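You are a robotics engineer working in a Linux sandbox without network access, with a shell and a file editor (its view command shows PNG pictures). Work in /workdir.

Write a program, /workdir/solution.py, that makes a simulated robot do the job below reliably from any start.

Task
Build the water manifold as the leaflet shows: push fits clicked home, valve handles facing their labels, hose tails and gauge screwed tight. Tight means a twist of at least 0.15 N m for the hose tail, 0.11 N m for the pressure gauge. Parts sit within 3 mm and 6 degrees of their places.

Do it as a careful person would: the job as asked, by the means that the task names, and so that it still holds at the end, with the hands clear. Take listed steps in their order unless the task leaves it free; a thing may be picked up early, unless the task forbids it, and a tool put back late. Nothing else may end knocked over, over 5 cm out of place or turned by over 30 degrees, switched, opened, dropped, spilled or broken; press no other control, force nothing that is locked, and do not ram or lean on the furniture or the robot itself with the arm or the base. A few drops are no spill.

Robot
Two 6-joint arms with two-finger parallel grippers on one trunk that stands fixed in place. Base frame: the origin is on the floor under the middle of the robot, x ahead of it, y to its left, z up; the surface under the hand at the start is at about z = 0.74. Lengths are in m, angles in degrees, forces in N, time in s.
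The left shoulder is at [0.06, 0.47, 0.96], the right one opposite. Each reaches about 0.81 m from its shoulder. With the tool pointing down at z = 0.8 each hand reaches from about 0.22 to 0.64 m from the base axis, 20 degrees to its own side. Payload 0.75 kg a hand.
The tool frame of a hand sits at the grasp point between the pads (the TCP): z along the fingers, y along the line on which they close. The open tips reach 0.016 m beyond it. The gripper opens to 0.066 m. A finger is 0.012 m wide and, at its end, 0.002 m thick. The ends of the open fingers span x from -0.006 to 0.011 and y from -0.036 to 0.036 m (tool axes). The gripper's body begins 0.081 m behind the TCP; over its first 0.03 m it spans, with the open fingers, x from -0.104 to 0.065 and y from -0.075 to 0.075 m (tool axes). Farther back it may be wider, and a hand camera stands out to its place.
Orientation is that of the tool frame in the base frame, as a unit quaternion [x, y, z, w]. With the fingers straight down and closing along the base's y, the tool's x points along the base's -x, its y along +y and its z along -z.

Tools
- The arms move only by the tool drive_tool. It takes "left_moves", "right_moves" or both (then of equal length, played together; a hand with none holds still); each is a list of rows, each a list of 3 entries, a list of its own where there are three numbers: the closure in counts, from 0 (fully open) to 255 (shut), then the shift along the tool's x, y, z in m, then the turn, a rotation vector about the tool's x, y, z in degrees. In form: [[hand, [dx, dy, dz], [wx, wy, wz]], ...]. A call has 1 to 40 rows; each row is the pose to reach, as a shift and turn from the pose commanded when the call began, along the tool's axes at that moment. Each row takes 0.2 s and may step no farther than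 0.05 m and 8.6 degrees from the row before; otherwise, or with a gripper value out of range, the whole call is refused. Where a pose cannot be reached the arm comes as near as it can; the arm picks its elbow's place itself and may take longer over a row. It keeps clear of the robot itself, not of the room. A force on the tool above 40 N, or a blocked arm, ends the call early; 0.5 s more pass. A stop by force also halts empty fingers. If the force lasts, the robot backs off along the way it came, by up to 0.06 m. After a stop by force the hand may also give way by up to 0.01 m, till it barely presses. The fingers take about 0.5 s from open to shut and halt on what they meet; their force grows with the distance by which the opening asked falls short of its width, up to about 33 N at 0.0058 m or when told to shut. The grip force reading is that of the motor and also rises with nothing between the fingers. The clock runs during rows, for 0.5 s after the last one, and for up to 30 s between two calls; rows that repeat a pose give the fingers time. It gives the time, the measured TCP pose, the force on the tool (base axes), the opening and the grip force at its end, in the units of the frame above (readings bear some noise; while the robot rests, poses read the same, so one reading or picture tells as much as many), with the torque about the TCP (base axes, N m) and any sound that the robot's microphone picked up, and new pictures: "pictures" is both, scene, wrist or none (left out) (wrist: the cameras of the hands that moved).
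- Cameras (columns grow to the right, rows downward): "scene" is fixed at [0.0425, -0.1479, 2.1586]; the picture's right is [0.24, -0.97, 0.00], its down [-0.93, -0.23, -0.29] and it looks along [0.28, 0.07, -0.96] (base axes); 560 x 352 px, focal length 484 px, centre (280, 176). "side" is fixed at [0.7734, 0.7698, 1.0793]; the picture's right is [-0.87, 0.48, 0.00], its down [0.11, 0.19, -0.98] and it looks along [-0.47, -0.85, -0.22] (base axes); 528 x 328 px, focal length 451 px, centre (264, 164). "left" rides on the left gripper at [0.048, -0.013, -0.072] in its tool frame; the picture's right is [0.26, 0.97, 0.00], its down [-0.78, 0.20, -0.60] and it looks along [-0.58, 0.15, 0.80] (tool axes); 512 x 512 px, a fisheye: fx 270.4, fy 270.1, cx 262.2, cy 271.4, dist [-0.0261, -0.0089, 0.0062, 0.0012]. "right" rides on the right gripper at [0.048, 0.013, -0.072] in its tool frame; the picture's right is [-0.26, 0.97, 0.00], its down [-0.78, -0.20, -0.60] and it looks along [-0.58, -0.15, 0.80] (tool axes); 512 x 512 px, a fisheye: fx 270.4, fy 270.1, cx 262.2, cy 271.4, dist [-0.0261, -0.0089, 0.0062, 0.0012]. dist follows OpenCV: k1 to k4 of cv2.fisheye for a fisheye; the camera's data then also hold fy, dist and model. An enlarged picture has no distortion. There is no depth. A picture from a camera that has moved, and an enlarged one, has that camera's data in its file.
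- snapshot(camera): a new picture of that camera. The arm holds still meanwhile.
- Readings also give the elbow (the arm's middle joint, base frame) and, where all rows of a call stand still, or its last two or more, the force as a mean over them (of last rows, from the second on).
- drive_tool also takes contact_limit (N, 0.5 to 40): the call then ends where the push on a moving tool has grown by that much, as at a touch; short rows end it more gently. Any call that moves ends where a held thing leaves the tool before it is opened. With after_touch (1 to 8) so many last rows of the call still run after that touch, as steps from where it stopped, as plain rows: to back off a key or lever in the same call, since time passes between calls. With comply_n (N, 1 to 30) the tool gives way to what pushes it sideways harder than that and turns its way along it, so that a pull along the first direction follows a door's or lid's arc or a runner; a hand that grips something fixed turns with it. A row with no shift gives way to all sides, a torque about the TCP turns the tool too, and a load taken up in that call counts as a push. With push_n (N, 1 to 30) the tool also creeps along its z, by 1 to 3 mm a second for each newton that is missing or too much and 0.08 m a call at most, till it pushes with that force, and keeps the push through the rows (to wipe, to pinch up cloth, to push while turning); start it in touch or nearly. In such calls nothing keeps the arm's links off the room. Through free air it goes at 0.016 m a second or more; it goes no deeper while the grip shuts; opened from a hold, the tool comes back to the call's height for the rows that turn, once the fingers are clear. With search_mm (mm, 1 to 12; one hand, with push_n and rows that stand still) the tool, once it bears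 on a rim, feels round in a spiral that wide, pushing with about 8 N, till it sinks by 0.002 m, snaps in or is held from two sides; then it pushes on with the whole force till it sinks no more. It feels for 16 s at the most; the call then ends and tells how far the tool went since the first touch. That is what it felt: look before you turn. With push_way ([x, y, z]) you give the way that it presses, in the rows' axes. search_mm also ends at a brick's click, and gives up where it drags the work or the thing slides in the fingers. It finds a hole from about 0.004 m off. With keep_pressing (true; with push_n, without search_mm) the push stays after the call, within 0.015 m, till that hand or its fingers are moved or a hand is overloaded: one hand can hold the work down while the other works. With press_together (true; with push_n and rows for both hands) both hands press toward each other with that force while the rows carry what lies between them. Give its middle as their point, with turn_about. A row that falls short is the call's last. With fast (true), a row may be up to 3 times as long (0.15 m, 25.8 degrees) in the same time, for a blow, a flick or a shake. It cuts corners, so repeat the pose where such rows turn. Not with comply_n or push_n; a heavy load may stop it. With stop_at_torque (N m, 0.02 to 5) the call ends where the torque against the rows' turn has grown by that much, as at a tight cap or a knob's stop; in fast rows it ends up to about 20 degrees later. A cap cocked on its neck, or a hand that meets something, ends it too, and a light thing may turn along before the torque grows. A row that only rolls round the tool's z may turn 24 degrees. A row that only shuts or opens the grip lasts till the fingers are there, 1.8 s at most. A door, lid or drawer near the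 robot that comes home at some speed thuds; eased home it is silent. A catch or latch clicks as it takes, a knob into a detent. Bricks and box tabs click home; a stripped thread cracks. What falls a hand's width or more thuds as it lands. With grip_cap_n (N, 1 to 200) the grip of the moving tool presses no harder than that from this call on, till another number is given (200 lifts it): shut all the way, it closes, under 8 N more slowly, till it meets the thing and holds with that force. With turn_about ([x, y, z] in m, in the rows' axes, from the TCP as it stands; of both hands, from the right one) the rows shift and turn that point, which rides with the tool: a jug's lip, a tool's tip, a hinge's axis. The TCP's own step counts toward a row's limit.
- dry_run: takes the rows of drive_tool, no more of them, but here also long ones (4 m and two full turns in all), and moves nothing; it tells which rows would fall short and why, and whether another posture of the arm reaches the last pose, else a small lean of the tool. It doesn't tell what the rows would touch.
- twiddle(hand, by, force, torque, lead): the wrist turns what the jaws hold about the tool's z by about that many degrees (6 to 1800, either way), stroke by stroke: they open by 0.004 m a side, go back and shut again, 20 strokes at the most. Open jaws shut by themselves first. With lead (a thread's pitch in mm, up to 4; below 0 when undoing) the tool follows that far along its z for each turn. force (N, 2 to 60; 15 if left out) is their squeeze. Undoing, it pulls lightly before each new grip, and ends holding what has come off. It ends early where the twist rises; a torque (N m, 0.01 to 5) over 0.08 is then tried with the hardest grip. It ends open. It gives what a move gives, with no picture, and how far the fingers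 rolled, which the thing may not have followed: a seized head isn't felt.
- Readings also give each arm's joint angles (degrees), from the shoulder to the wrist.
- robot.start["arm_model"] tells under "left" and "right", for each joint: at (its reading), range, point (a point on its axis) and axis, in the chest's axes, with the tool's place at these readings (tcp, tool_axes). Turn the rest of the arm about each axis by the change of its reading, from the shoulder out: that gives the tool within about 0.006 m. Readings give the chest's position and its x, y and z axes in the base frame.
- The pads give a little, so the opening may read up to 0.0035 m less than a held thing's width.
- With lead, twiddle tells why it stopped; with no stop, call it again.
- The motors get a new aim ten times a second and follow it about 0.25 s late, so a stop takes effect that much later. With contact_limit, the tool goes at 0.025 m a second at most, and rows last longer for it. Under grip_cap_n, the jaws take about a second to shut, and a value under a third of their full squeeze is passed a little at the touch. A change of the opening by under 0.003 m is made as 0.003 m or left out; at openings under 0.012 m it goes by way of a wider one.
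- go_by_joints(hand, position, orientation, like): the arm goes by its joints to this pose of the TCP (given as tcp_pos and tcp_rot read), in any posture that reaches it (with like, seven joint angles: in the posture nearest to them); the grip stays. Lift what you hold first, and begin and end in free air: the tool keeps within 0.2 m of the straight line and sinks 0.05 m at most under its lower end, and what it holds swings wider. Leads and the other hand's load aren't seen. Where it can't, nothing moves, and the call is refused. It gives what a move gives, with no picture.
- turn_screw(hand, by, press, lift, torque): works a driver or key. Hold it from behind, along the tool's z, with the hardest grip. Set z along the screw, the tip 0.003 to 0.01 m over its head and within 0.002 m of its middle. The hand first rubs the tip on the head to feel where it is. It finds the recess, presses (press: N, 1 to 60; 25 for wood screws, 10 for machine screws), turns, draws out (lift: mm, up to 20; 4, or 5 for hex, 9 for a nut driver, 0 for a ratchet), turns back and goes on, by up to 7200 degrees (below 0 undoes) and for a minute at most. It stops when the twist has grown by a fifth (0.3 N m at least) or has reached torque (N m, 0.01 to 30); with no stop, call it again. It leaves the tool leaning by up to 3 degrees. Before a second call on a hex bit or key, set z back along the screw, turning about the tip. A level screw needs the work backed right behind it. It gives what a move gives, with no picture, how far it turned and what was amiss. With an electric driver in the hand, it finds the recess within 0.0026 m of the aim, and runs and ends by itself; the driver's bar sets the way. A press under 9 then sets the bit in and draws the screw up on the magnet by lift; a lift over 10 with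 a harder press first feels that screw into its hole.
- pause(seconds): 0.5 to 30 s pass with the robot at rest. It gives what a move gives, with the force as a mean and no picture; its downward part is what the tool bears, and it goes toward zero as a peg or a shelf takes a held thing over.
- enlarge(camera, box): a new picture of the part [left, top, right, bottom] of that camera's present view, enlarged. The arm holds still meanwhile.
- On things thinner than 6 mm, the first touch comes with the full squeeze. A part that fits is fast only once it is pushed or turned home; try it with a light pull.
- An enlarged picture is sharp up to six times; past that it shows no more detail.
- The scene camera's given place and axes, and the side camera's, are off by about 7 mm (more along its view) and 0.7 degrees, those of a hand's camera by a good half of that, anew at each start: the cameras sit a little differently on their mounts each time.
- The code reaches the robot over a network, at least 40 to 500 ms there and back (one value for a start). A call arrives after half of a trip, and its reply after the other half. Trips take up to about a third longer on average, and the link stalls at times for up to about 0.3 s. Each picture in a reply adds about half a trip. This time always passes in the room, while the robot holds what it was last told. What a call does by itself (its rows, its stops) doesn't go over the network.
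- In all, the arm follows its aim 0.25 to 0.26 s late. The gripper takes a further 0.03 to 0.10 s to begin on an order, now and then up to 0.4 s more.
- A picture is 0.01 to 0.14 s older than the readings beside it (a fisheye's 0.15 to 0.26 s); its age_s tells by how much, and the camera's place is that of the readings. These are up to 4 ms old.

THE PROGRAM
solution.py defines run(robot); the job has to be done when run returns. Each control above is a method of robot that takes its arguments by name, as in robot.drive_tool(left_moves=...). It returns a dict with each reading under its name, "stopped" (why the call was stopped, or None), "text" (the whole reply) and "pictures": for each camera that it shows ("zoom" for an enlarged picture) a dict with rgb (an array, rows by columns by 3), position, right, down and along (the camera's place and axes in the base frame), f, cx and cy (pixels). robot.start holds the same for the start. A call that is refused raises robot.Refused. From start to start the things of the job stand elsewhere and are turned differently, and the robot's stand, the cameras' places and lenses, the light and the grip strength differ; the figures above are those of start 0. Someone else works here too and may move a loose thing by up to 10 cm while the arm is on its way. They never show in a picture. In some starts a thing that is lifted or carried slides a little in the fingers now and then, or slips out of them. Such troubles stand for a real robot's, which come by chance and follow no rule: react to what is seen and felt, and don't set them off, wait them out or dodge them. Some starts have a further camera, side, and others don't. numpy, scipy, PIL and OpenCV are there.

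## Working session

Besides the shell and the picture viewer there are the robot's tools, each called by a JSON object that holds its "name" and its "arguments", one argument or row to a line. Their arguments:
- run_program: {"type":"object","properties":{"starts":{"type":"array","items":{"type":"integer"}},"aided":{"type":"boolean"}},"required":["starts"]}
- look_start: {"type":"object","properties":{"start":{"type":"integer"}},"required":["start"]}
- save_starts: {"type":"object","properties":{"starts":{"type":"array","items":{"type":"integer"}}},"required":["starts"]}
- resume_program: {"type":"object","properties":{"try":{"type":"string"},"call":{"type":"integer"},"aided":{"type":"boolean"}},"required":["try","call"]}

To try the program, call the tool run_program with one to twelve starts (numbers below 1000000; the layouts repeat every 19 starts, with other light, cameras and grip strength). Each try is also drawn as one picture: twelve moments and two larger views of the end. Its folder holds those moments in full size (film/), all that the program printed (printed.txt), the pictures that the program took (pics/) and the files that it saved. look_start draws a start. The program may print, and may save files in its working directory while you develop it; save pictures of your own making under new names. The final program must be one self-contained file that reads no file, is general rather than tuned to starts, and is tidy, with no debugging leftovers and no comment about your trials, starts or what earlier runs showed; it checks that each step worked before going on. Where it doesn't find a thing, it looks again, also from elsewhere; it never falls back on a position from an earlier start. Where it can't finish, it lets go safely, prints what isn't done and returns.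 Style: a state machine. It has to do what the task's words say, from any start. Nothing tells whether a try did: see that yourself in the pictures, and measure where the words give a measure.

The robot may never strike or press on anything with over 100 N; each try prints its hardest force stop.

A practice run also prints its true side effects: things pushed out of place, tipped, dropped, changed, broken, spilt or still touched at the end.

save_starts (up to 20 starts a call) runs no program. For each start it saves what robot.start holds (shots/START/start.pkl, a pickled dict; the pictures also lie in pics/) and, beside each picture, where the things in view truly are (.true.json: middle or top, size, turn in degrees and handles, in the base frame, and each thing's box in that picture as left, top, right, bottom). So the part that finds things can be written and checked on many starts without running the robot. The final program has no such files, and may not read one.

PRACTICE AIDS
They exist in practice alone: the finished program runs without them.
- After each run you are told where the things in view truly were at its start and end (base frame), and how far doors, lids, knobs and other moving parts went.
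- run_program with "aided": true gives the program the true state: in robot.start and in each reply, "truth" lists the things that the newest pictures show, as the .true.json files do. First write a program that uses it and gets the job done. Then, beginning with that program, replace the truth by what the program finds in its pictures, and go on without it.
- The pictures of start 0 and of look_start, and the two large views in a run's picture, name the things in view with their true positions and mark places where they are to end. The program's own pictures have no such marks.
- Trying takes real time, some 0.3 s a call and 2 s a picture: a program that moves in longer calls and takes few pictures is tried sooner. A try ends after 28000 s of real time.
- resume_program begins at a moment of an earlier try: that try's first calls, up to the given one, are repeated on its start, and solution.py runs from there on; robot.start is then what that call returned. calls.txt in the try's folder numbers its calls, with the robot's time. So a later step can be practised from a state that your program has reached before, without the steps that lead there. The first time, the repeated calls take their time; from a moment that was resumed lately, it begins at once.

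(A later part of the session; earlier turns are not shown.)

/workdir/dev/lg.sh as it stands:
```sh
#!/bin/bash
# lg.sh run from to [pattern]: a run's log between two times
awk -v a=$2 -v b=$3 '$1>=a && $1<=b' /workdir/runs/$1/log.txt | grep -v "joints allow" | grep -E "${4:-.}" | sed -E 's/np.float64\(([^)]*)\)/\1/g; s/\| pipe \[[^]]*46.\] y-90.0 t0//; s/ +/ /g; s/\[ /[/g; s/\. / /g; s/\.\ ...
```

{"name": "run_program", "arguments": {
  "starts": [0,2,4,5,6,8],
  "aided": true
}}

```text
start 0: the program ran to its end; ended at 1610 s after 1061 calls; force stops 0; side effects: none; picture: runs/024_start0/film.png
truly, at the start (base frame, m): strainer washer middle [0.349, -0.437, 0.761], turned 147.0 degrees; strainer washer middle [0.567, -0.247, 0.761], turned 163.0 degrees; strainer washer middle [0.363, -0.345, 0.761], turned -136.0 degrees; short riser pipe middle [0.345, 0.218, 0.765], turned -24.0 degrees; red valve middle [0.58, 0.034, 0.768], turned -67.0 degrees; hose tail middle [0.413, 0.263, 0.767], turned 23.0 degrees; medium riser pipe middle [0.291, 0.173, 0.764], turned -38.0 degrees; blue valve middle [0.395, 0.35, 0.768], turned -115.0 degrees; hose tail middle [0.326, 0.021, 0.767], turned -51.0 degrees; long riser pipe middle [0.591, 0.174, 0.764], turned -74.0 degrees; yellow valve middle [0.358, 0.105, 0.768], turned -17.0 degrees; hose tail middle [0.31, -0.339, 0.767], turned 97.0 degrees; gauge adaptor middle [0.37, -0.223, 0.769], turned 29.0 degrees; pressure gauge middle [0.642, -0.31, 0.758], turned 144.0 degrees; manifold pipe middle [0.465, -0.04, 0.786], turned -90.0 degrees; manifold work board middle [0.445, -0.04, 0.752], turned -90.0 degrees
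truly, at the end (base frame, m): strainer washer middle [0.478, -0.082, 0.936], turned 65.0 degrees; strainer washer middle [0.476, 0.089, 0.901], turned 143.0 degrees; strainer washer middle [0.478, 0.001, 0.918], turned 91.0 degrees; short riser pipe middle [0.476, 0.088, 0.829], turned 54.0 degrees; red valve middle [0.469, 0.084, 0.87], turned -64.0 degrees; hose tail middle [0.477, 0.002, 0.934], turned 106.0 degrees; medium riser pipe middle [0.476, 0.003, 0.838], turned -161.0 degrees; blue valve middle [0.468, 0.003, 0.888], turned -91.0 degrees; hose tail middle [0.476, -0.082, 0.952], turned 118.0 degrees; long riser pipe middle [0.476, -0.082, 0.847], turned 180.0 degrees; yellow valve middle [0.468, -0.082, 0.905], turned -89.0 degrees; hose tail middle [0.476, 0.088, 0.917], turned 149.0 degrees; gauge adaptor middle [0.477, -0.167, 0.824], turned -128.0 degrees; pressure gauge middle [0.642, -0.31, 0.758], turned 144.0 degrees
hose tail on the red valve: its thread does not take
hose tail on the red valve: its thread does not take
hose tail on the red valve: its thread does not take
hose tail on the red valve: its thread does not take
hose tail on the red valve: its thread does not take
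hose tail on the red valve: its thread does not take
hose tail on the red valve: its thread does not take
hose tail on the red valve: its thread does not take
hose tail on the red valve: its thread does not take
hose tail on the red valve: its thread does not take
hose tail on the red valve: its thread does not take
hose tail on the red valve: its thread does not take
Not done: hose tail on the red valve, pressure gauge

start 2: the program ran to its end; ended at 1638 s after 1014 calls; force stops 0; side effects: none; picture: runs/024_start2/film.png
truly, at the start (base frame, m): strainer washer middle [0.593, -0.269, 0.761], turned 94.0 degrees; strainer washer middle [0.418, -0.4, 0.761], turned 114.0 degrees; strainer washer middle [0.354, -0.437, 0.761], turned 116.0 degrees; short riser pipe middle [0.564, 0.342, 0.764], turned 43.0 degrees; red valve middle [0.48, 0.325, 0.768], turned 5.0 degrees; hose tail middle [0.291, -0.122, 0.767], turned 136.0 degrees; medium riser pipe middle [0.477, 0.177, 0.788], turned 72.0 degrees; blue valve middle [0.357, 0.311, 0.768], turned 154.0 degrees; hose tail middle [0.383, -0.172, 0.767], turned -39.0 degrees; long riser pipe middle [0.361, -0.038, 0.765], turned 177.0 degrees; yellow valve middle [0.315, 0.223, 0.768], turned 5.0 degrees; hose tail middle [0.357, -0.223, 0.767], turned 119.0 degrees; gauge adaptor middle [0.392, -0.326, 0.774], turned -15.0 degrees; pressure gauge middle [0.649, -0.301, 0.758], turned -126.0 degrees; manifold pipe middle [0.465, -0.04, 0.786], turned -90.0 degrees; manifold work board middle [0.445, -0.04, 0.752], turned -90.0 degrees
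truly, at the end (base frame, m): strainer washer middle [0.49, 0.018, 0.918], turned 153.0 degrees; strainer washer middle [0.487, 0.104, 0.901], turned 55.0 degrees; strainer washer middle [0.487, -0.065, 0.936], turned 64.0 degrees; short riser pipe middle [0.487, 0.104, 0.829], turned 160.0 degrees; red valve middle [0.479, 0.104, 0.87], turned -89.0 degrees; hose tail middle [0.49, 0.019, 0.934], turned 91.0 degrees; medium riser pipe middle [0.488, 0.019, 0.838], turned 137.0 degrees; blue valve middle [0.483, 0.013, 0.888], turned -40.0 degrees; hose tail middle [0.488, -0.065, 0.952], turned 28.0 degrees; long riser pipe middle [0.488, -0.066, 0.847], turned 152.0 degrees; yellow valve middle [0.48, -0.066, 0.906], turned -89.0 degrees; hose tail middle [0.487, 0.104, 0.917], turned 106.0 degrees; gauge adaptor middle [0.488, -0.151, 0.824], turned -10.0 degrees; pressure gauge middle [0.649, -0.301, 0.758], turned -126.0 degrees
yellow valve: something is in the way of the right hand
hose tail on the blue valve: the fingers did not close on the hose tail
hose tail on the blue valve: its thread does not take
hose tail on the blue valve: its thread does not take
hose tail on the blue valve: its thread does not take
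hose tail on the blue valve: its thread does not take
hose tail on the blue valve: its thread does not take
hose tail on the blue valve: its thread does not take
hose tail on the blue valve: its thread does not take
hose tail on the blue valve: its thread does not take
hose tail on the blue valve: its thread does not take
hose tail on the blue valve: its thread does not take
hose tail on the blue valve: its thread does not take
Not done: hose tail on the blue valve, pressure gauge

start 4: the program ran to its end; ended at 489 s after 357 calls; force stops 0; side effects: none; picture: runs/024_start4/film.png
truly, at the start (base frame, m): strainer washer middle [0.466, -0.378, 0.761], turned -83.0 degrees; strainer washer middle [0.613, -0.156, 0.761], turned -31.0 degrees; strainer washer middle [0.541, -0.212, 0.762], turned 64.0 degrees; short riser pipe middle [0.512, 0.458, 0.753], turned -64.0 degrees; red valve middle [0.677, 0.3, 0.763], turned -1.0 degrees; hose tail middle [0.427, 0.117, 0.767], turned 20.0 degrees; medium riser pipe middle [0.346, 0.209, 0.765], turned 163.0 degrees; blue valve middle [0.633, 0.436, 0.756], turned 89.0 degrees; hose tail middle [0.374, -0.064, 0.767], turned -120.0 degrees; long riser pipe middle [0.402, 0.275, 0.764], turned -59.0 degrees; yellow valve middle [0.629, 0.136, 0.768], turned 82.0 degrees; hose tail middle [0.378, -0.318, 0.767], turned -5.0 degrees; gauge adaptor middle [0.413, -0.19, 0.769], turned 165.0 degrees; pressure gauge middle [0.543, -0.366, 0.772], turned -180.0 degrees; manifold pipe middle [0.515, 0.01, 0.786], turned -90.0 degrees; manifold work board middle [0.495, 0.01, 0.752], turned -90.0 degrees
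truly, at the end (base frame, m): strainer washer middle [0.466, -0.378, 0.761], turned -83.0 degrees; strainer washer middle [0.613, -0.156, 0.761], turned -31.0 degrees; strainer washer middle [0.541, -0.212, 0.762], turned 64.0 degrees; short riser pipe middle [0.526, 0.137, 0.829], turned 29.0 degrees; red valve middle [0.519, 0.137, 0.871], turned -87.0 degrees; hose tail middle [0.427, 0.117, 0.767], turned 20.0 degrees; medium riser pipe middle [0.526, 0.052, 0.838], turned 168.0 degrees; blue valve middle [0.518, 0.052, 0.887], turned -87.0 degrees; hose tail middle [0.374, -0.064, 0.767], turned -120.0 degrees; long riser pipe middle [0.527, -0.033, 0.847], turned -174.0 degrees; yellow valve middle [0.634, 0.131, 0.768], turned 85.0 degrees; hose tail middle [0.378, -0.318, 0.767], turned -5.0 degrees; gauge adaptor middle [0.526, -0.118, 0.824], turned -83.0 degrees; pressure gauge middle [0.543, -0.366, 0.773], turned -180.0 degrees
yellow valve: something is in the way of the left hand
yellow valve: there is no way to take it
yellow valve: there is no way to take it
yellow valve: there is no way to take it
yellow valve: there is no way to take it
yellow valve: there is no way to take it
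yellow valve: there is no way to take it
yellow valve: there is no way to take it
yellow valve: there is no way to take it
yellow valve: there is no way to take it
yellow valve: there is no way to take it
yellow valve: there is no way to take it
Not done: yellow valve, strainer washer on the red valve, strainer washer on the blue valve, strainer washer on the yellow valve, hose tail on the yellow valve, hose tail on the blue valve, hose tail on the red valve, pressure gauge

start 5: the program ran to its end; ended at 895 s after 536 calls; force stops 0; side effects: none; picture: runs/024_start5/film.png
truly, at the start (base frame, m): strainer washer middle [0.36, -0.023, 0.761], turned -58.0 degrees; strainer washer middle [0.335, -0.075, 0.761], turned -127.0 degrees; strainer washer middle [0.335, -0.261, 0.761], turned 11.0 degrees; short riser pipe middle [0.293, 0.152, 0.764], turned 22.0 degrees; red valve middle [0.324, 0.372, 0.768], turned 31.0 degrees; hose tail middle [0.322, -0.177, 0.767], turned 17.0 degrees; medium riser pipe middle [0.371, 0.068, 0.764], turned -108.0 degrees; blue valve middle [0.345, 0.276, 0.768], turned -180.0 degrees; hose tail middle [0.289, -0.033, 0.767], turned -42.0 degrees; long riser pipe middle [0.556, 0.441, 0.764], turned -4.0 degrees; yellow valve middle [0.586, 0.19, 0.768], turned -100.0 degrees; hose tail middle [0.295, 0.025, 0.767], turned -92.0 degrees; gauge adaptor middle [0.386, -0.305, 0.769], turned -87.0 degrees; pressure gauge middle [0.478, -0.228, 0.771], turned 80.0 degrees; manifold pipe middle [0.465, 0.06, 0.786], turned -90.0 degrees; manifold work board middle [0.445, 0.06, 0.752], turned -90.0 degrees
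truly, at the end (base frame, m): strainer washer middle [0.478, 0.188, 0.901], turned -57.0 degrees; strainer washer middle [0.478, 0.103, 0.918], turned -118.0 degrees; strainer washer middle [0.477, 0.017, 0.941], turned -58.0 degrees; short riser pipe middle [0.477, 0.188, 0.829], turned 75.0 degrees; red valve middle [0.468, 0.188, 0.87], turned -86.0 degrees; hose tail middle [0.321, -0.174, 0.767], turned 47.0 degrees; medium riser pipe middle [0.477, 0.103, 0.838], turned -165.0 degrees; blue valve middle [0.468, 0.103, 0.887], turned -88.0 degrees; hose tail middle [0.271, -0.061, 0.759], turned -95.0 degrees; long riser pipe middle [0.477, 0.018, 0.847], turned -165.0 degrees; yellow valve middle [0.469, 0.018, 0.905], turned -88.0 degrees; hose tail middle [0.299, 0.025, 0.767], turned -61.0 degrees; gauge adaptor middle [0.477, -0.067, 0.824], turned 166.0 degrees; pressure gauge middle [0.479, -0.228, 0.771], turned 80.0 degrees
strainer washer on the yellow valve: it does not sit in its place
strainer washer on the yellow valve: the strainer washer is not where it was seen
strainer washer on the yellow valve: the fingers did not close on the strainer washer
strainer washer on the yellow valve: the strainer washer is not where it was seen
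strainer washer on the yellow valve: the strainer washer is not where it was seen
strainer washer on the yellow valve: the strainer washer is not where it was seen
strainer washer on the yellow valve: the strainer washer is not where it was seen
strainer washer on the yellow valve: the strainer washer is not where it was seen
strainer washer on the yellow valve: the strainer washer is not where it was seen
strainer washer on the yellow valve: the strainer washer is not where it was seen
strainer washer on the yellow valve: the strainer washer is not where it was seen
strainer washer on the yellow valve: the strainer washer is not where it was seen
Not done: strainer washer on the yellow valve, hose tail on the yellow valve, hose tail on the blue valve, hose tail on the red valve, pressure gauge

start 6: the program ran to its end; ended at 2051 s after 1209 calls; force stops 0; side effects: none; picture: runs/024_start6/film.png
truly, at the start (base frame, m): strainer washer middle [0.446, -0.309, 0.749], turned -172.0 degrees; strainer washer middle [0.42, -0.007, 0.761], turned 112.0 degrees; strainer washer middle [0.403, -0.052, 0.761], turned -9.0 degrees; short riser pipe middle [0.45, 0.492, 0.764], turned 27.0 degrees; red valve middle [0.546, 0.508, 0.768], turned 16.0 degrees; hose tail middle [0.412, 0.313, 0.767], turned -101.0 degrees; medium riser pipe middle [0.57, 0.424, 0.765], turned -98.0 degrees; blue valve middle [0.367, 0.261, 0.768], turned 117.0 degrees; hose tail middle [0.352, 0.347, 0.767], turned -130.0 degrees; long riser pipe middle [0.634, 0.492, 0.764], turned -176.0 degrees; yellow valve middle [0.623, 0.296, 0.768], turned 48.0 degrees; hose tail middle [0.357, 0.021, 0.767], turned 121.0 degrees; gauge adaptor middle [0.607, -0.063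, 0.769], turned 138.0 degrees; pressure gauge middle [0.589, -0.198, 0.77], turned 37.0 degrees; manifold pipe middle [0.515, 0.11, 0.786], turned -90.0 degrees; manifold work board middle [0.495, 0.11, 0.752], turned -90.0 degrees
truly, at the end (base frame, m): strainer washer middle [0.379, 0.166, 0.761], turned -40.0 degrees; strainer washer middle [0.526, 0.238, 0.901], turned 63.0 degrees; strainer washer middle [0.526, 0.152, 0.918], turned -7.0 degrees; short riser pipe middle [0.526, 0.238, 0.829], turned 88.0 degrees; red valve middle [0.521, 0.244, 0.87], turned -138.0 degrees; hose tail middle [0.526, 0.238, 0.917], turned 86.0 degrees; medium riser pipe middle [0.526, 0.153, 0.838], turned 174.0 degrees; blue valve middle [0.518, 0.153, 0.887], turned -91.0 degrees; hose tail middle [0.525, 0.068, 0.952], turned 103.0 degrees; long riser pipe middle [0.526, 0.068, 0.847], turned 165.0 degrees; yellow valve middle [0.518, 0.068, 0.906], turned -90.0 degrees; hose tail middle [0.527, 0.152, 0.934], turned -108.0 degrees; gauge adaptor middle [0.526, -0.017, 0.824], turned -151.0 degrees; pressure gauge middle [0.589, -0.198, 0.77], turned 37.0 degrees
strainer washer on the yellow valve: the strainer washer is not where it was seen
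hose tail on the yellow valve: it does not sit in its place
hose tail on the yellow valve: the hose tail is not where it was seen
hose tail on the yellow valve: the hose tail is not where it was seen
hose tail on the blue valve: the hose tail is not where it was seen
hose tail on the blue valve: the hose tail is not where it was seen
hose tail on the blue valve: the hose tail is not where it was seen
hose tail on the red valve: it jams before it is home
hose tail on the red valve: its thread does not take
hose tail on the red valve: its thread does not take
hose tail on the blue valve: the hose tail is not where it was seen
hose tail on the red valve: its thread does not take
hose tail on the red valve: its thread does not take
hose tail on the red valve: its thread does not take
hose tail on the red valve: its thread does not take
hose tail on the red valve: its thread does not take
hose tail on the red valve: its thread does not take
hose tail on the red valve: its thread does not take
hose tail on the red valve: its thread does not take
hose tail on the red valve: its thread does not take
Not done: hose tail on the red valve, pressure gauge

start 8: the program ran to its end; ended at 2238 s after 1527 calls; force stops 0; side effects: none; picture: runs/024_start8/film.png
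truly, at the start (base frame, m): strainer washer middle [0.572, -0.154, 0.761], turned -112.0 degrees; strainer washer middle [0.29, -0.2, 0.761], turned 153.0 degrees; strainer washer middle [0.271, -0.12, 0.75], turned -146.0 degrees; short riser pipe middle [0.605, 0.258, 0.764], turned -33.0 degrees; red valve middle [0.329, 0.19, 0.768], turned 10.0 degrees; hose tail middle [0.288, 0.06, 0.767], turned -101.0 degrees; medium riser pipe middle [0.577, 0.092, 0.765], turned -47.0 degrees; blue valve middle [0.318, 0.319, 0.768], turned -22.0 degrees; hose tail middle [0.29, -0.038, 0.767], turned 169.0 degrees; long riser pipe middle [0.632, 0.175, 0.76], turned -149.0 degrees; yellow valve middle [0.473, 0.422, 0.761], turned 102.0 degrees; hose tail middle [0.358, -0.288, 0.767], turned 44.0 degrees; gauge adaptor middle [0.358, -0.193, 0.769], turned 105.0 degrees; pressure gauge middle [0.573, -0.305, 0.77], turned 108.0 degrees; manifold pipe middle [0.465, 0.01, 0.786], turned -90.0 degrees; manifold work board middle [0.445, 0.01, 0.752], turned -90.0 degrees
truly, at the end (base frame, m): strainer washer middle [0.478, 0.054, 0.921], turned 23.0 degrees; strainer washer middle [0.475, 0.14, 0.904], turned 15.0 degrees; strainer washer middle [0.481, -0.031, 0.939], turned 40.0 degrees; short riser pipe middle [0.47, 0.139, 0.833], turned 95.0 degrees; red valve middle [0.476, 0.147, 0.874], turned 158.0 degrees; hose tail middle [0.48, 0.054, 0.937], turned -74.0 degrees; medium riser pipe middle [0.472, 0.054, 0.841], turned -146.0 degrees; blue valve middle [0.482, 0.049, 0.89], turned 53.0 degrees; hose tail middle [0.482, -0.031, 0.955], turned 44.0 degrees; long riser pipe middle [0.473, -0.031, 0.85], turned -41.0 degrees; yellow valve middle [0.47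, -0.031, 0.909], turned -89.0 degrees; hose tail middle [0.475, 0.139, 0.92], turned -70.0 degrees; gauge adaptor middle [0.473, -0.116, 0.827], turned -104.0 degrees; pressure gauge middle [0.572, -0.304, 0.77], turned 109.0 degrees
blue valve: the left arm was stopped in row 7 (left hand): the held thing left the tool; the commanded pose is now the measured one
hose tail on the yellow valve: something is in the way of the right hand
hose tail on the yellow valve: the yellow valve is not seen in its place
hose tail on the blue valve: it jams before it is home
hose tail on the blue valve: the left arm was stopped in row 9 (left hand): the held thing left the tool; the commanded pose is now the measured one
hose tail on the blue valve: the left arm was stopped in row 16 (left hand): the held thing left the tool; the commanded pose is now the measured one
hose tail on the red valve: the hose tail is not where it was seen
hose tail on the red valve: it jams before it is home
hose tail on the red valve: it jams before it is home
hose tail on the blue valve: its thread does not take
hose tail on the blue valve: its thread does not take
hose tail on the blue valve: its thread does not take
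hose tail on the red valve: it jams before it is home
hose tail on the red valve: its thread does not take
hose tail on the red valve: something is in the way of the left hand
hose tail on the blue valve: its thread does not take
hose tail on the blue valve: its thread does not take
hose tail on the blue valve: its thread does not take
hose tail on the red valve: its thread does not take
hose tail on the red valve: its thread does not take
hose tail on the red valve: its thread does not take
hose tail on the blue valve: its thread does not take
hose tail on the blue valve: its thread does not take
hose tail on the blue valve: its thread does not take
hose tail on the red valve: its thread does not take
hose tail on the red valve: its thread does not take
hose tail on the red valve: its thread does not take
Not done: hose tail on the blue valve, hose tail on the red valve, pressure gauge
```

```bash
cd /workdir; grep -h " cpu " runs/024_start*/log.txt; grep -E "##|TROUBLE|CHECK" runs/024_start0/log.txt | awk '$1>560' | head -50 | cut -c1-100
```

```text
1608.8 cpu 152 wall 2921
1636.3 cpu 141 wall 2973
 447.6 cpu 158 wall 1050
 890.1 cpu 172 wall 1617
2046.0 cpu 216 wall 3408
2233.5 cpu 255 wall 3899
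 676.1 ## check_tight hose tail on the yellow valve
 696.4 ## choose hose tail on the yellow valve
 696.4 CHECKPOINT 11 call 452
 696.4 ## pick hose tail on the blue valve
 712.1 ## fit hose tail on the blue valve
 733.1 ## check_fit hose tail on the blue valve
 733.1 ## secure hose tail on the blue valve
 733.1 ## screw hose tail on the blue valve
 999.6 ## check_tight hose tail on the blue valve
1067.6 ## choose hose tail on the blue valve
1067.6 CHECKPOINT 12 call 661
1067.6 ## pick hose tail on the red valve
1081.7 ## fit hose tail on the red valve
1105.8 ## check_fit hose tail on the red valve
1105.8 ## secure hose tail on the red valve
1105.8 ## screw hose tail on the red valve
1418.2 TROUBLE its thread does not take
1418.2 ## recover hose tail on the red valve
1420.6 ## survey hose tail on the red valve
1423.0 ## choose hose tail on the red valve
1423.0 ## secure hose tail on the red valve
1423.0 ## screw hose tail on the red valve
1434.2 TROUBLE its thread does not take
1434.2 ## recover hose tail on the red valve
1436.6 ## survey hose tail on the red valve
1439.2 ## choose hose tail on the red valve
1439.2 ## secure hose tail on the red valve
1439.2 ## screw hose tail on the red valve
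1451.5 TROUBLE its thread does not take
1451.5 ## recover hose tail on the red valve
1454.2 ## survey hose tail on the red valve
1456.5 ## choose hose tail on the red valve
1456.5 ## secure hose tail on the red valve
1456.5 ## screw hose tail on the red valve
1466.5 TROUBLE its thread does not take
1466.5 ## recover hose tail on the red valve
1469.1 ## survey hose tail on the red valve
1471.5 ## choose hose tail on the red valve
1471.5 ## secure hose tail on the red valve
1471.5 ## screw hose tail on the red valve
1483.5 TROUBLE its thread does not take
1483.5 ## recover hose tail on the red valve
1486.1 ## survey hose tail on the red valve
1490.0 ## choose hose tail on the red valve
1490.0 ## secure hose tail on the red valve
1490.0 ## screw hose tail on the red valve
1501.2 TROUBLE its thread does not take
1501.2 ## recover hose tail on the red valve
1503.8 ## survey hose tail on the red valve
1506.3 ## choose hose tail on the red valve
```

```bash
cd /workdir && grep -E "##" runs/024_start0/log.txt | grep -E "screw|fit " | head -20 | tail -10; bash dev/lg.sh 024_start0 500 697 "turned|truth|stroke|standing|eased|push|lowered" 190 | tail -52
```

```text
 288.4 ## fit blue valve
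 315.8 ## check_fit blue valve
 368.0 ## fit yellow valve
 395.7 ## check_fit yellow valve
 421.4 ## check_fit strainer washer on the red valve
 450.2 ## check_fit strainer washer on the blue valve
 478.4 ## check_fit strainer washer on the yellow valve
 489.7 ## fit hose tail on the yellow valve
 510.1 ## check_fit hose tail on the yellow valve
 510.1 ## screw hose tail on the yellow valve
 503.3 lowered [0.4 0.6 9.4] [0.2 -0 0.1] F [1.1 0.6 2 ] T [0.05 0.08 0.07]
 504.3 push 2 [-0.8 0.2 5.8] [0 -0 0.1] F [0.1 0.6 2.5] T [0.2 0.14 0.1 ]
 505.3 push 4 [-0.5 0.5 5.7] [-0 -0.3 -0.1] F [-3.6 -5 6.6] T [-0.05 0.2 0.13]
 506.3 push 6 [-0.4 0.5 5.6] [-0.2 -0.3 -0 ] F [-1.9 -1.6 9.6] T [-0.03 0.15 -0.01]
 507.1 eased [-0.6 0.5 5.8] [-0.2 -0.4 -0.1] F [-1.3 -1 1.2] T [-0.05 0.14 0.11]
 510.1 standing hose tail 0.65 -0.31 [-0.8 0.3 6.2] [-0.2 -0.2 -2.4] 4.3
 510.1 truth | washer [13 -42 196] y159 t0 | tail [13 -42 218] y258 t0 | valve [4 -42 165] y3 t0 mine [12 -42 218]
 519.4 stroke right width 0.036000000000000004 angle -150.0
 526.0 turned -150.6 of -150.0 F9 False tz 0.07 0.07 Fz 4 -0 [0.8 0 -2.7] [-0.3 -0.2 -0 ] 0.0344
 533.2 truth total 151 | washer [12 -42 196] y156 t0 | tail [12 -42 217] y107 t0 | valve [4 -42 165] y3 t0 mine [12 -42 217]
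 540.9 turned -149.8 of -150.0 F9 False tz 0.06 0.08 Fz 2 2 [1.7 1.2 -1.1] [0.1 -0.3 0 ] 0.034
 548.3 truth total 300 | washer [13 -43 196] y156 t1 | tail [12 -44 216] y-44 t1 | valve [4 -43 166] y2 t1 mine [12 -42 216]
 556.0 turned -150.5 of -150.0 F9 False tz 0.00 0.08 Fz 0 2 [0.2 2.2 -1.5] [-0.2 -0 -0 ] 0.034
 563.4 truth total 451 | washer [12 -42 196] y155 t1 | tail [11 -42 215] y165 t1 | valve [4 -42 165] y2 t1 mine [12 -42 216]
 573.4 turned -149.7 of -150.0 F9 False tz -0.01 0.10 Fz -0 1 [1.6 1.7 -1.4] [0.1 -0.4 0 ] 0.034
 580.9 truth total 601 | washer [13 -44 196] y155 t1 | tail [12 -44 215] y14 t1 | valve [4 -43 166] y1 t1 mine [12 -42 215]
 588.9 turned -150.2 of -150.0 F9 False tz -0.09 0.09 Fz 0 2 [1.6 2.7 -0.5] [-0.1 -0.5 -0 ] 0.0336
 596.3 truth total 751 | washer [12 -44 196] y154 t1 | tail [11 -43 214] y223 t1 | valve [4 -43 165] y0 t1 mine [12 -42 214]
 603.8 turned -149.9 of -150.0 F9 False tz 0.09 0.09 Fz 1 3 [0.7 2.1 -0.4] [0.1 -0.5 0 ] 0.0336
 611.2 truth total 901 | washer [12 -44 196] y153 t1 | tail [12 -43 213] y73 t1 | valve [4 -43 166] y0 t1 mine [12 -42 213]
 619.2 turned -149.7 of -150.0 F9 False tz 0.03 0.07 Fz 1 3 [1.1 2.2 -0.2] [0.2 -0.4 0 ] 0.034
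 626.7 truth total 1050 | washer [13 -44 196] y154 t1 | tail [12 -44 212] y-77 t1 | valve [4 -43 166] y0 t1 mine [12 -42 212]
 630.5 turned -19.5 of -19.7 F9 False tz -0.05 0.05 Fz -0 6 [0.7 -0 0.4] [-0.2 -0.2 -0 ] 0.034
 634.2 truth total 1070 | washer [13 -42 196] y153 t1 | tail [12 -42 212] y263 t1 | valve [4 -42 166] y-1 t1 mine [12 -42 212]
 652.1 turned -57.4 of -58.0 F28 False tz -0.10 0.03 Fz 15 11 [1.2 -1.3 -1.8] [-0.3 -0.4 -0 ] 0.0348
 656.5 truth total 1127 | washer [13 -42 196] y153 t0 | tail [12 -42 212] y206 t0 | valve [3 -42 165] y-1 t0 mine [12 -42 212]
 662.1 turned -1.9 of -58.0 F28 True tz -0.02 -0.12 Fz 12 -0 [-0.2 -0.9 1 ] [-0.3 -0.8 -0 ] 0.0348
 664.1 truth total 1129 | washer [13 -42 196] y151 t0 | tail [12 -42 212] y204 t0 | valve [4 -42 165] y-2 t0 mine [12 -42 212]
 670.4 turned -2.1 of -20.0 F28 True tz -0.02 -0.01 Fz 20 1 [-0.2 -1.1 1.7] [-0 -0.9 -0 ] 0.0348
 672.4 truth total 1131 | washer [13 -43 196] y149 t0 | tail [12 -43 212] y201 t0 | valve [4 -42 165] y-5 t0 mine [12 -42 212]
 676.1 standing hose tail 0.58 0.53 [0 0.1 1.4] [1.3 0.2 2 ] 3.74
 676.1 truth | washer [13 -43 196] y149 t0 | tail [12 -43 212] y201 t0 | valve [4 -42 165] y-5 t0 mine [12 -42 212]
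 681.9 standing yellow valve 0.69 0.18 [0.3 -0.1 -0.4] [-0.1 0.4 -6 ] 0.16
 681.9 truth | washer [13 -43 196] y149 t0 | tail [12 -43 212] y201 t0 | pipe [12 -43 107] y270 t0 | valve [4 -42 165] y-5 t0 mine [12 -42 166]
 689.6 stroke right width 0.039 angle 6.0
 691.6 turned 5.7 of 6.0 F2 False tz -0.15 -0.25 Fz 2 -1 [0.8 0.9 0.2] [0.3 0 0 ] 0.0356
 696.4 standing yellow valve 0.61 -0.15 [1.4 0.2 -0.1] [0.6 -0.6 -0.8] 0.17
 696.4 truth | washer [13 -43 196] y155 t1 | tail [12 -44 212] y207 t1 | pipe [12 -43 107] y270 t0 | valve [4 -43 166] y1 t1 mine [12 -42 166]
```

```bash
cd /workdir && bash dev/lg.sh 024_start0 733 1068 "turned|truth total|stroke|standing" 190 | sed -E 's/\| washer[^|]*//; s/ mine.*//' | awk 'NR<8 || NR>44' ; echo; bash dev/lg.sh 024_start0 1100 1420 "turned|truth total|stroke|standing" 190 | sed -E 's/\| washer[^|]*//; s/ mine.*//' | awk 'NR<6 || NR>44'
```

```text
 733.1 standing hose tail 0.7 -0.17 [0 0.1 6.1] [0.5 0.3 1 ] 4.85
 740.7 stroke left width 0.036000000000000004 angle -105.0
 745.9 turned -105.4 of -105.0 F9 False tz -0.09 0.06 Fz 0 2 [0.5 -0.9 -2 ] [0.1 0.2 -0 ] 0.0344
 751.9 truth total 105 | tail [11 42 199] y143 t0 | valve [3 42 147] y1 t0
 760.7 turned -104.9 of -105.0 F9 False tz 0.00 0.08 Fz -0 3 [0.1 -1.5 -0.8] [-0.2 0.1 0 ] 0.0344
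 766.8 truth total 210 | tail [11 43 199] y38 t1 | valve [3 42 147] y0 t1
 774.1 turned -105.6 of -105.0 F9 False tz -0.09 0.07 Fz 0 1 [0 -1.2 -2.1] [0.3 0.4 -0 ] 0.0344
1027.1 turned 14.7 of 15.0 F2 False tz -0.16 -0.30 Fz 2 1 [0.2 0.3 -0.8] [-0.2 0.2 -0 ] 0.0376
1031.9 standing blue valve 0.86 -0.11 [0.3 0.3 0 ] [0.2 0.7 -131.1] 0.87
1042.3 stroke left width 0.039 angle 75.0
1046.5 turned 74.8 of 75.0 F2 False tz -0.13 -0.20 Fz 5 -2 [2.2 0.2 0.5] [0 -0.6 0 ] 0.0376
1051.3 standing blue valve 0.84 0.08 [0.9 0.3 0.2] [2.5 0.5 -60.9] 0.29
1058.5 stroke left width 0.039 angle 60.9
1062.8 turned 60.3 of 60.9 F2 False tz -0.02 -0.23 Fz 1 -1 [1.3 -0.2 0 ] [0.2 -0.4 -0 ] 0.0368
1067.6 standing blue valve 0.71 0.04 [-0.1 0.4 0.2] [1.3 2 0.2] 0.16

1105.8 standing hose tail 0.68 -0.36 [-0.2 0.4 6.1] [-0.4 0 10.1] 4.99
1115.8 stroke left width 0.036000000000000004 angle -135.0
1121.8 turned -135.2 of -135.0 F9 False tz 0.07 0.07 Fz 3 3 [0.8 -0.3 -0.2] [-0.1 0.2 0 ] 0.0348
1128.6 truth total 135 | valve [3 127 130] y3 t1 | tail [11 127 182] y130 t1
1135.6 turned -135.2 of -135.0 F9 False tz -0.08 0.09 Fz 2 4 [1.1 0.1 -1 ] [-0.1 0.2 0 ] 0.0336
```

```bash
cd /workdir && f(){ bash dev/lg.sh $1 $2 $3 "turned|truth total" 220 | sed -E 's/\| washer[^|]*//; s/ mine.*//; s/truth total//' | paste - - | sed -E 's/\t[0-9.]+//; s/ \[[^]]*\] \[[^]]*\] 0\.0[0-9]*//' ; }; f 024_start0 830 1002; echo; f 024_start0 1200 1420
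```

```text
 834.3  737 | tail [12 44 196] y230 t1 | valve [4 43 148] y-1 t1	 840.9 turned -104.9 of -105.0 F9 False tz 0.04 0.10 Fz 2 2
 846.7  842 | tail [12 43 195] y125 t1 | valve [4 43 147] y-1 t1	 852.8 turned -105.2 of -105.0 F9 False tz -0.08 0.09 Fz -0 3
 858.8  947 | tail [12 42 195] y20 t0 | valve [4 42 147] y-2 t0	 865.7 turned -105.2 of -105.0 F9 False tz -0.13 0.08 Fz -0 2
 871.7  1053 | tail [11 43 194] y-86 t1 | valve [4 43 147] y-2 t1	 875.5 turned -17.0 of -17.4 F9 False tz 0.05 0.12 Fz 3 3
 878.7  1070 | tail [11 41 194] y257 t1 | valve [3 42 147] y-2 t1	 891.7 turned -58.0 of -58.0 F28 False tz 0.03 0.08 Fz 13 17
 896.3  1128 | tail [11 43 194] y199 t1 | valve [3 43 147] y-2 t1	 913.8 turned -56.7 of -58.0 F28 False tz 0.08 0.21 Fz 23 19
 918.3  1184 | tail [12 42 194] y142 t1 | valve [7 49 148] y-54 t1	 934.4 turned -52.6 of -58.0 F28 True tz 0.06 0.08 Fz 13 3
 938.0  1237 | tail [9 45 194] y92 t3 | valve [13 51 148] y255 t3	 950.5 turned -17.3 of -20.0 F28 False tz 0.03 0.35 Fz 22 12
 953.7  1254 | tail [12 45 195] y78 t2 | valve [16 51 148] y241 t2	 972.3 turned -56.4 of -58.0 F28 False tz 0.13 0.28 Fz 18 19
 976.9  1311 | tail [13 41 194] y21 t1 | valve [20 42 147] y185 t1	 982.7 turned -3.1 of -58.0 F28 True tz -0.02 -0.09 Fz 12 -1
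 984.7  1314 | tail [12 43 194] y18 t1 | valve [20 43 147] y181 t1	 993.7 turned -8.2 of -20.0 F28 True tz 0.02 -0.16 Fz 14 -0
 996.0  1322 | tail [12 43 194] y10 t1 | valve [20 42 148] y173 t1	

1206.7 turned -135.1 of -135.0 F9 False tz -0.07 0.05 Fz -0 2  945 | valve [3 127 130] y1 t0 | tail [12 128 178] y39 t0
1222.1 turned -125.0 of -124.9 F9 False tz 0.01 0.09 Fz -0 2  1070 | valve [3 128 130] y0 t1 | tail [11 128 177] y-86 t1
1241.5 turned -57.8 of -58.0 F28 False tz 0.04 0.08 Fz 14 12  1128 | valve [3 127 130] y0 t1 | tail [11 128 177] y217 t1
1262.8 turned -56.6 of -58.0 F28 False tz 0.09 0.23 Fz 16 14  1184 | valve [6 134 130] y-52 t1 | tail [11 128 177] y161 t1
1283.2 turned -57.2 of -58.0 F28 False tz 0.05 0.23 Fz 17 13  1242 | valve [14 135 130] y251 t1 | tail [11 128 177] y104 t1
1301.8 turned -56.8 of -58.0 F28 False tz 0.12 0.24 Fz 15 14  1298 | valve [19 130 130] y194 t1 | tail [11 128 177] y47 t1
1322.0 turned -56.5 of -58.0 F28 False tz 0.03 0.23 Fz 13 12  1355 | valve [17 122 131] y138 t1 | tail [11 128 177] y-9 t1
1334.4 turned -8.1 of -58.0 F28 True tz -0.03 -0.10 Fz 15 -4  1363 | valve [17 121 130] y130 t0 | tail [12 127 177] y-17 t0
1348.4 turned -18.3 of -20.0 F28 False tz 0.07 0.17 Fz 13 11  1381 | valve [15 120 130] y112 t0 | tail [12 128 177] y-35 t0
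1368.2 turned -56.6 of -58.0 F28 False tz 0.12 0.16 Fz 14 11  1438 | valve [7 120 131] y57 t1 | tail [11 127 177] y-90 t1
1380.2 turned -9.1 of -58.0 F28 True tz -0.03 -0.11 Fz 21 -1  1447 | valve [7 121 130] y55 t1 | tail [12 128 177] y268 t1
1393.8 turned -18.4 of -20.0 F28 False tz -0.18 0.21 Fz 9 13  1465 | valve [6 121 130] y46 t1 | tail [12 128 177] y259 t1
1402.2 turned -0.6 of -58.0 F28 True tz -0.08 -0.11 Fz 20 1  1466 | valve [6 122 130] y45 t0 | tail [12 128 177] y258 t0
1414.0 turned -18.5 of -20.0 F28 False tz 0.14 0.24 Fz 23 15  1484 | valve [5 124 130] y26 t1 | tail [12 128 177] y239 t1
```

```bash
cd /workdir && ls runs | tr '\n' ' '; ls dev; ls runs/021_* | head -30
```

```text
002_start0 003_start13 004_start13 005_start13 006_start2 007_start13 008_start0 009_start0 009_start101 009_start202 010_start2 011_start1007 012_start1008 012_start1010 012_start1011 012_start1012 012_start1013 012_start1016 012_start1020 012_start1023 012_start1024 012_start1026 013_start1 013_start2 013_start3 014_start1 014_start2 014_start3 015_start2 015_start3 016_start2 016_start3 017_start2 018_start2 018_start3 018_start4 018_start5 018_start8 019_start2 019_start3 019_start5 019_start6 019_start9 020_start2 020_start21 020_start9 021_start2 021_start40 022_start2002 022_start2005 022_start2006 022_start2007 022_start2009 022_start2010 022_start2013 023_start11 023_start2 023_start3 023_start5 023_start7 023_start9 024_start0 024_start2 024_start4 024_start5 024_start6 024_start8 __pycache__
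base.py
bundle.py
cal13.pkl
close.pkl
data.py
dbg.py
ed.py
fit.py
labels.pkl
lg.sh
log.py
looks.pkl
mv.py
pick.py
pm.py
shapes.py
sol.py
t1.py
t10.py
t11.py
t12.py
t13.py
t14.py
t15.py
t16.py
t17.py
t18.py
t19.py
t2.py
t20.py
t21.py
t22.py
t23.py
t24.py
t25.py
t26.py
t27.py
t28.py
t29.py
t3.py
t30.py
t31.py
t32.py
t33.py
t34.py
t35.py
t36.py
t37.py
t4.py
t5.py
t6.py
t7.py
t8.py
t9.py
truth.py
views
wm.py
world.py
worlds.pkl
x1.py
x2.py
x3.py
x4.py
x5.py
x6.py
x7.py
runs/021_start2:
calls.pkl
calls.txt
film
film.png
fits.png
log.txt
pics
printed.txt
solution.py

runs/021_start40:
calls.pkl
calls.txt
film
film.png
fits.png
log.txt
pics
printed.txt
solution.py
```

```bash
cd /workdir && bash dev/lg.sh 024_start0 60 130 "push|lowered|eased|snap" 150 | head -24
```

```text
 68.9 lowered [-0.1 -0.3 13.5] [-0.4 -0.1 0.2] F [-3.9 1.4 1.4] T [0.08 -0.03 -0.02]
 69.9 push 6 [-0.2 0.2 8.9] [0.6 -0.1 -0.1] F [-2.2 -0.8 3.4] T [-0.16 0.01 -0.08]
 70.9 push 12 [-0.9 0.6 2.5] [0.5 -0.5 -0.1] F [-0 -1.6 1.4] T [-0.12 -0.01 -0.07]
 71.9 push 18 [-0.1 0.2 1.3] [0.3 0.1 -0.2] F [-4.9 2.3 13.3] T [0.03 0.05 0.03]
 72.9 TEXT heard: snap
 72.9 push 24 [-0.4 0.1 0.1] [0.1 0 -0.3] F [-5.8 3.9 20.2] T [0.03 0.05 -0.02]
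 73.7 eased [-0.3 -0.1 0.1] [0.1 -0 -0.3] F [-3.4 2.2 2 ] T [0.02 -0.07 -0.03]
 101.5 lowered [0.7 0.4 12.6] [-0.1 -0.3 0.1] F [-2.7 4.3 1.5] T [-0.09 0.15 -0.11]
 102.5 push 6 [-0 0.5 6.7] [-0.3 0.6 0.3] F [-1.3 3.8 2.4] T [-0.02 -0.16 0.07]
 103.5 push 12 [-0.3 0.4 1 ] [-0.5 0.6 0.3] F [-2.1 3.4 4.7] T [-0.07 -0.04 -0.02]
 104.5 push 18 [0.6 0.2 0.7] [-0 0.1 0 ] F [-2.9 5.7 12.9] T [0.11 0.13 -0.05]
 105.5 TEXT heard: snap
 105.5 push 24 [0.2 0.3 -0.3] [0.2 0.2 -0 ] F [-2.6 5.4 17.7] T [0.12 -0.01 -0.02]
 106.3 eased [-0 0.1 -0.3] [0.3 0.2 0 ] F [-1.4 4.2 0.6] T [-0.09 -0.13 -0.23]
```

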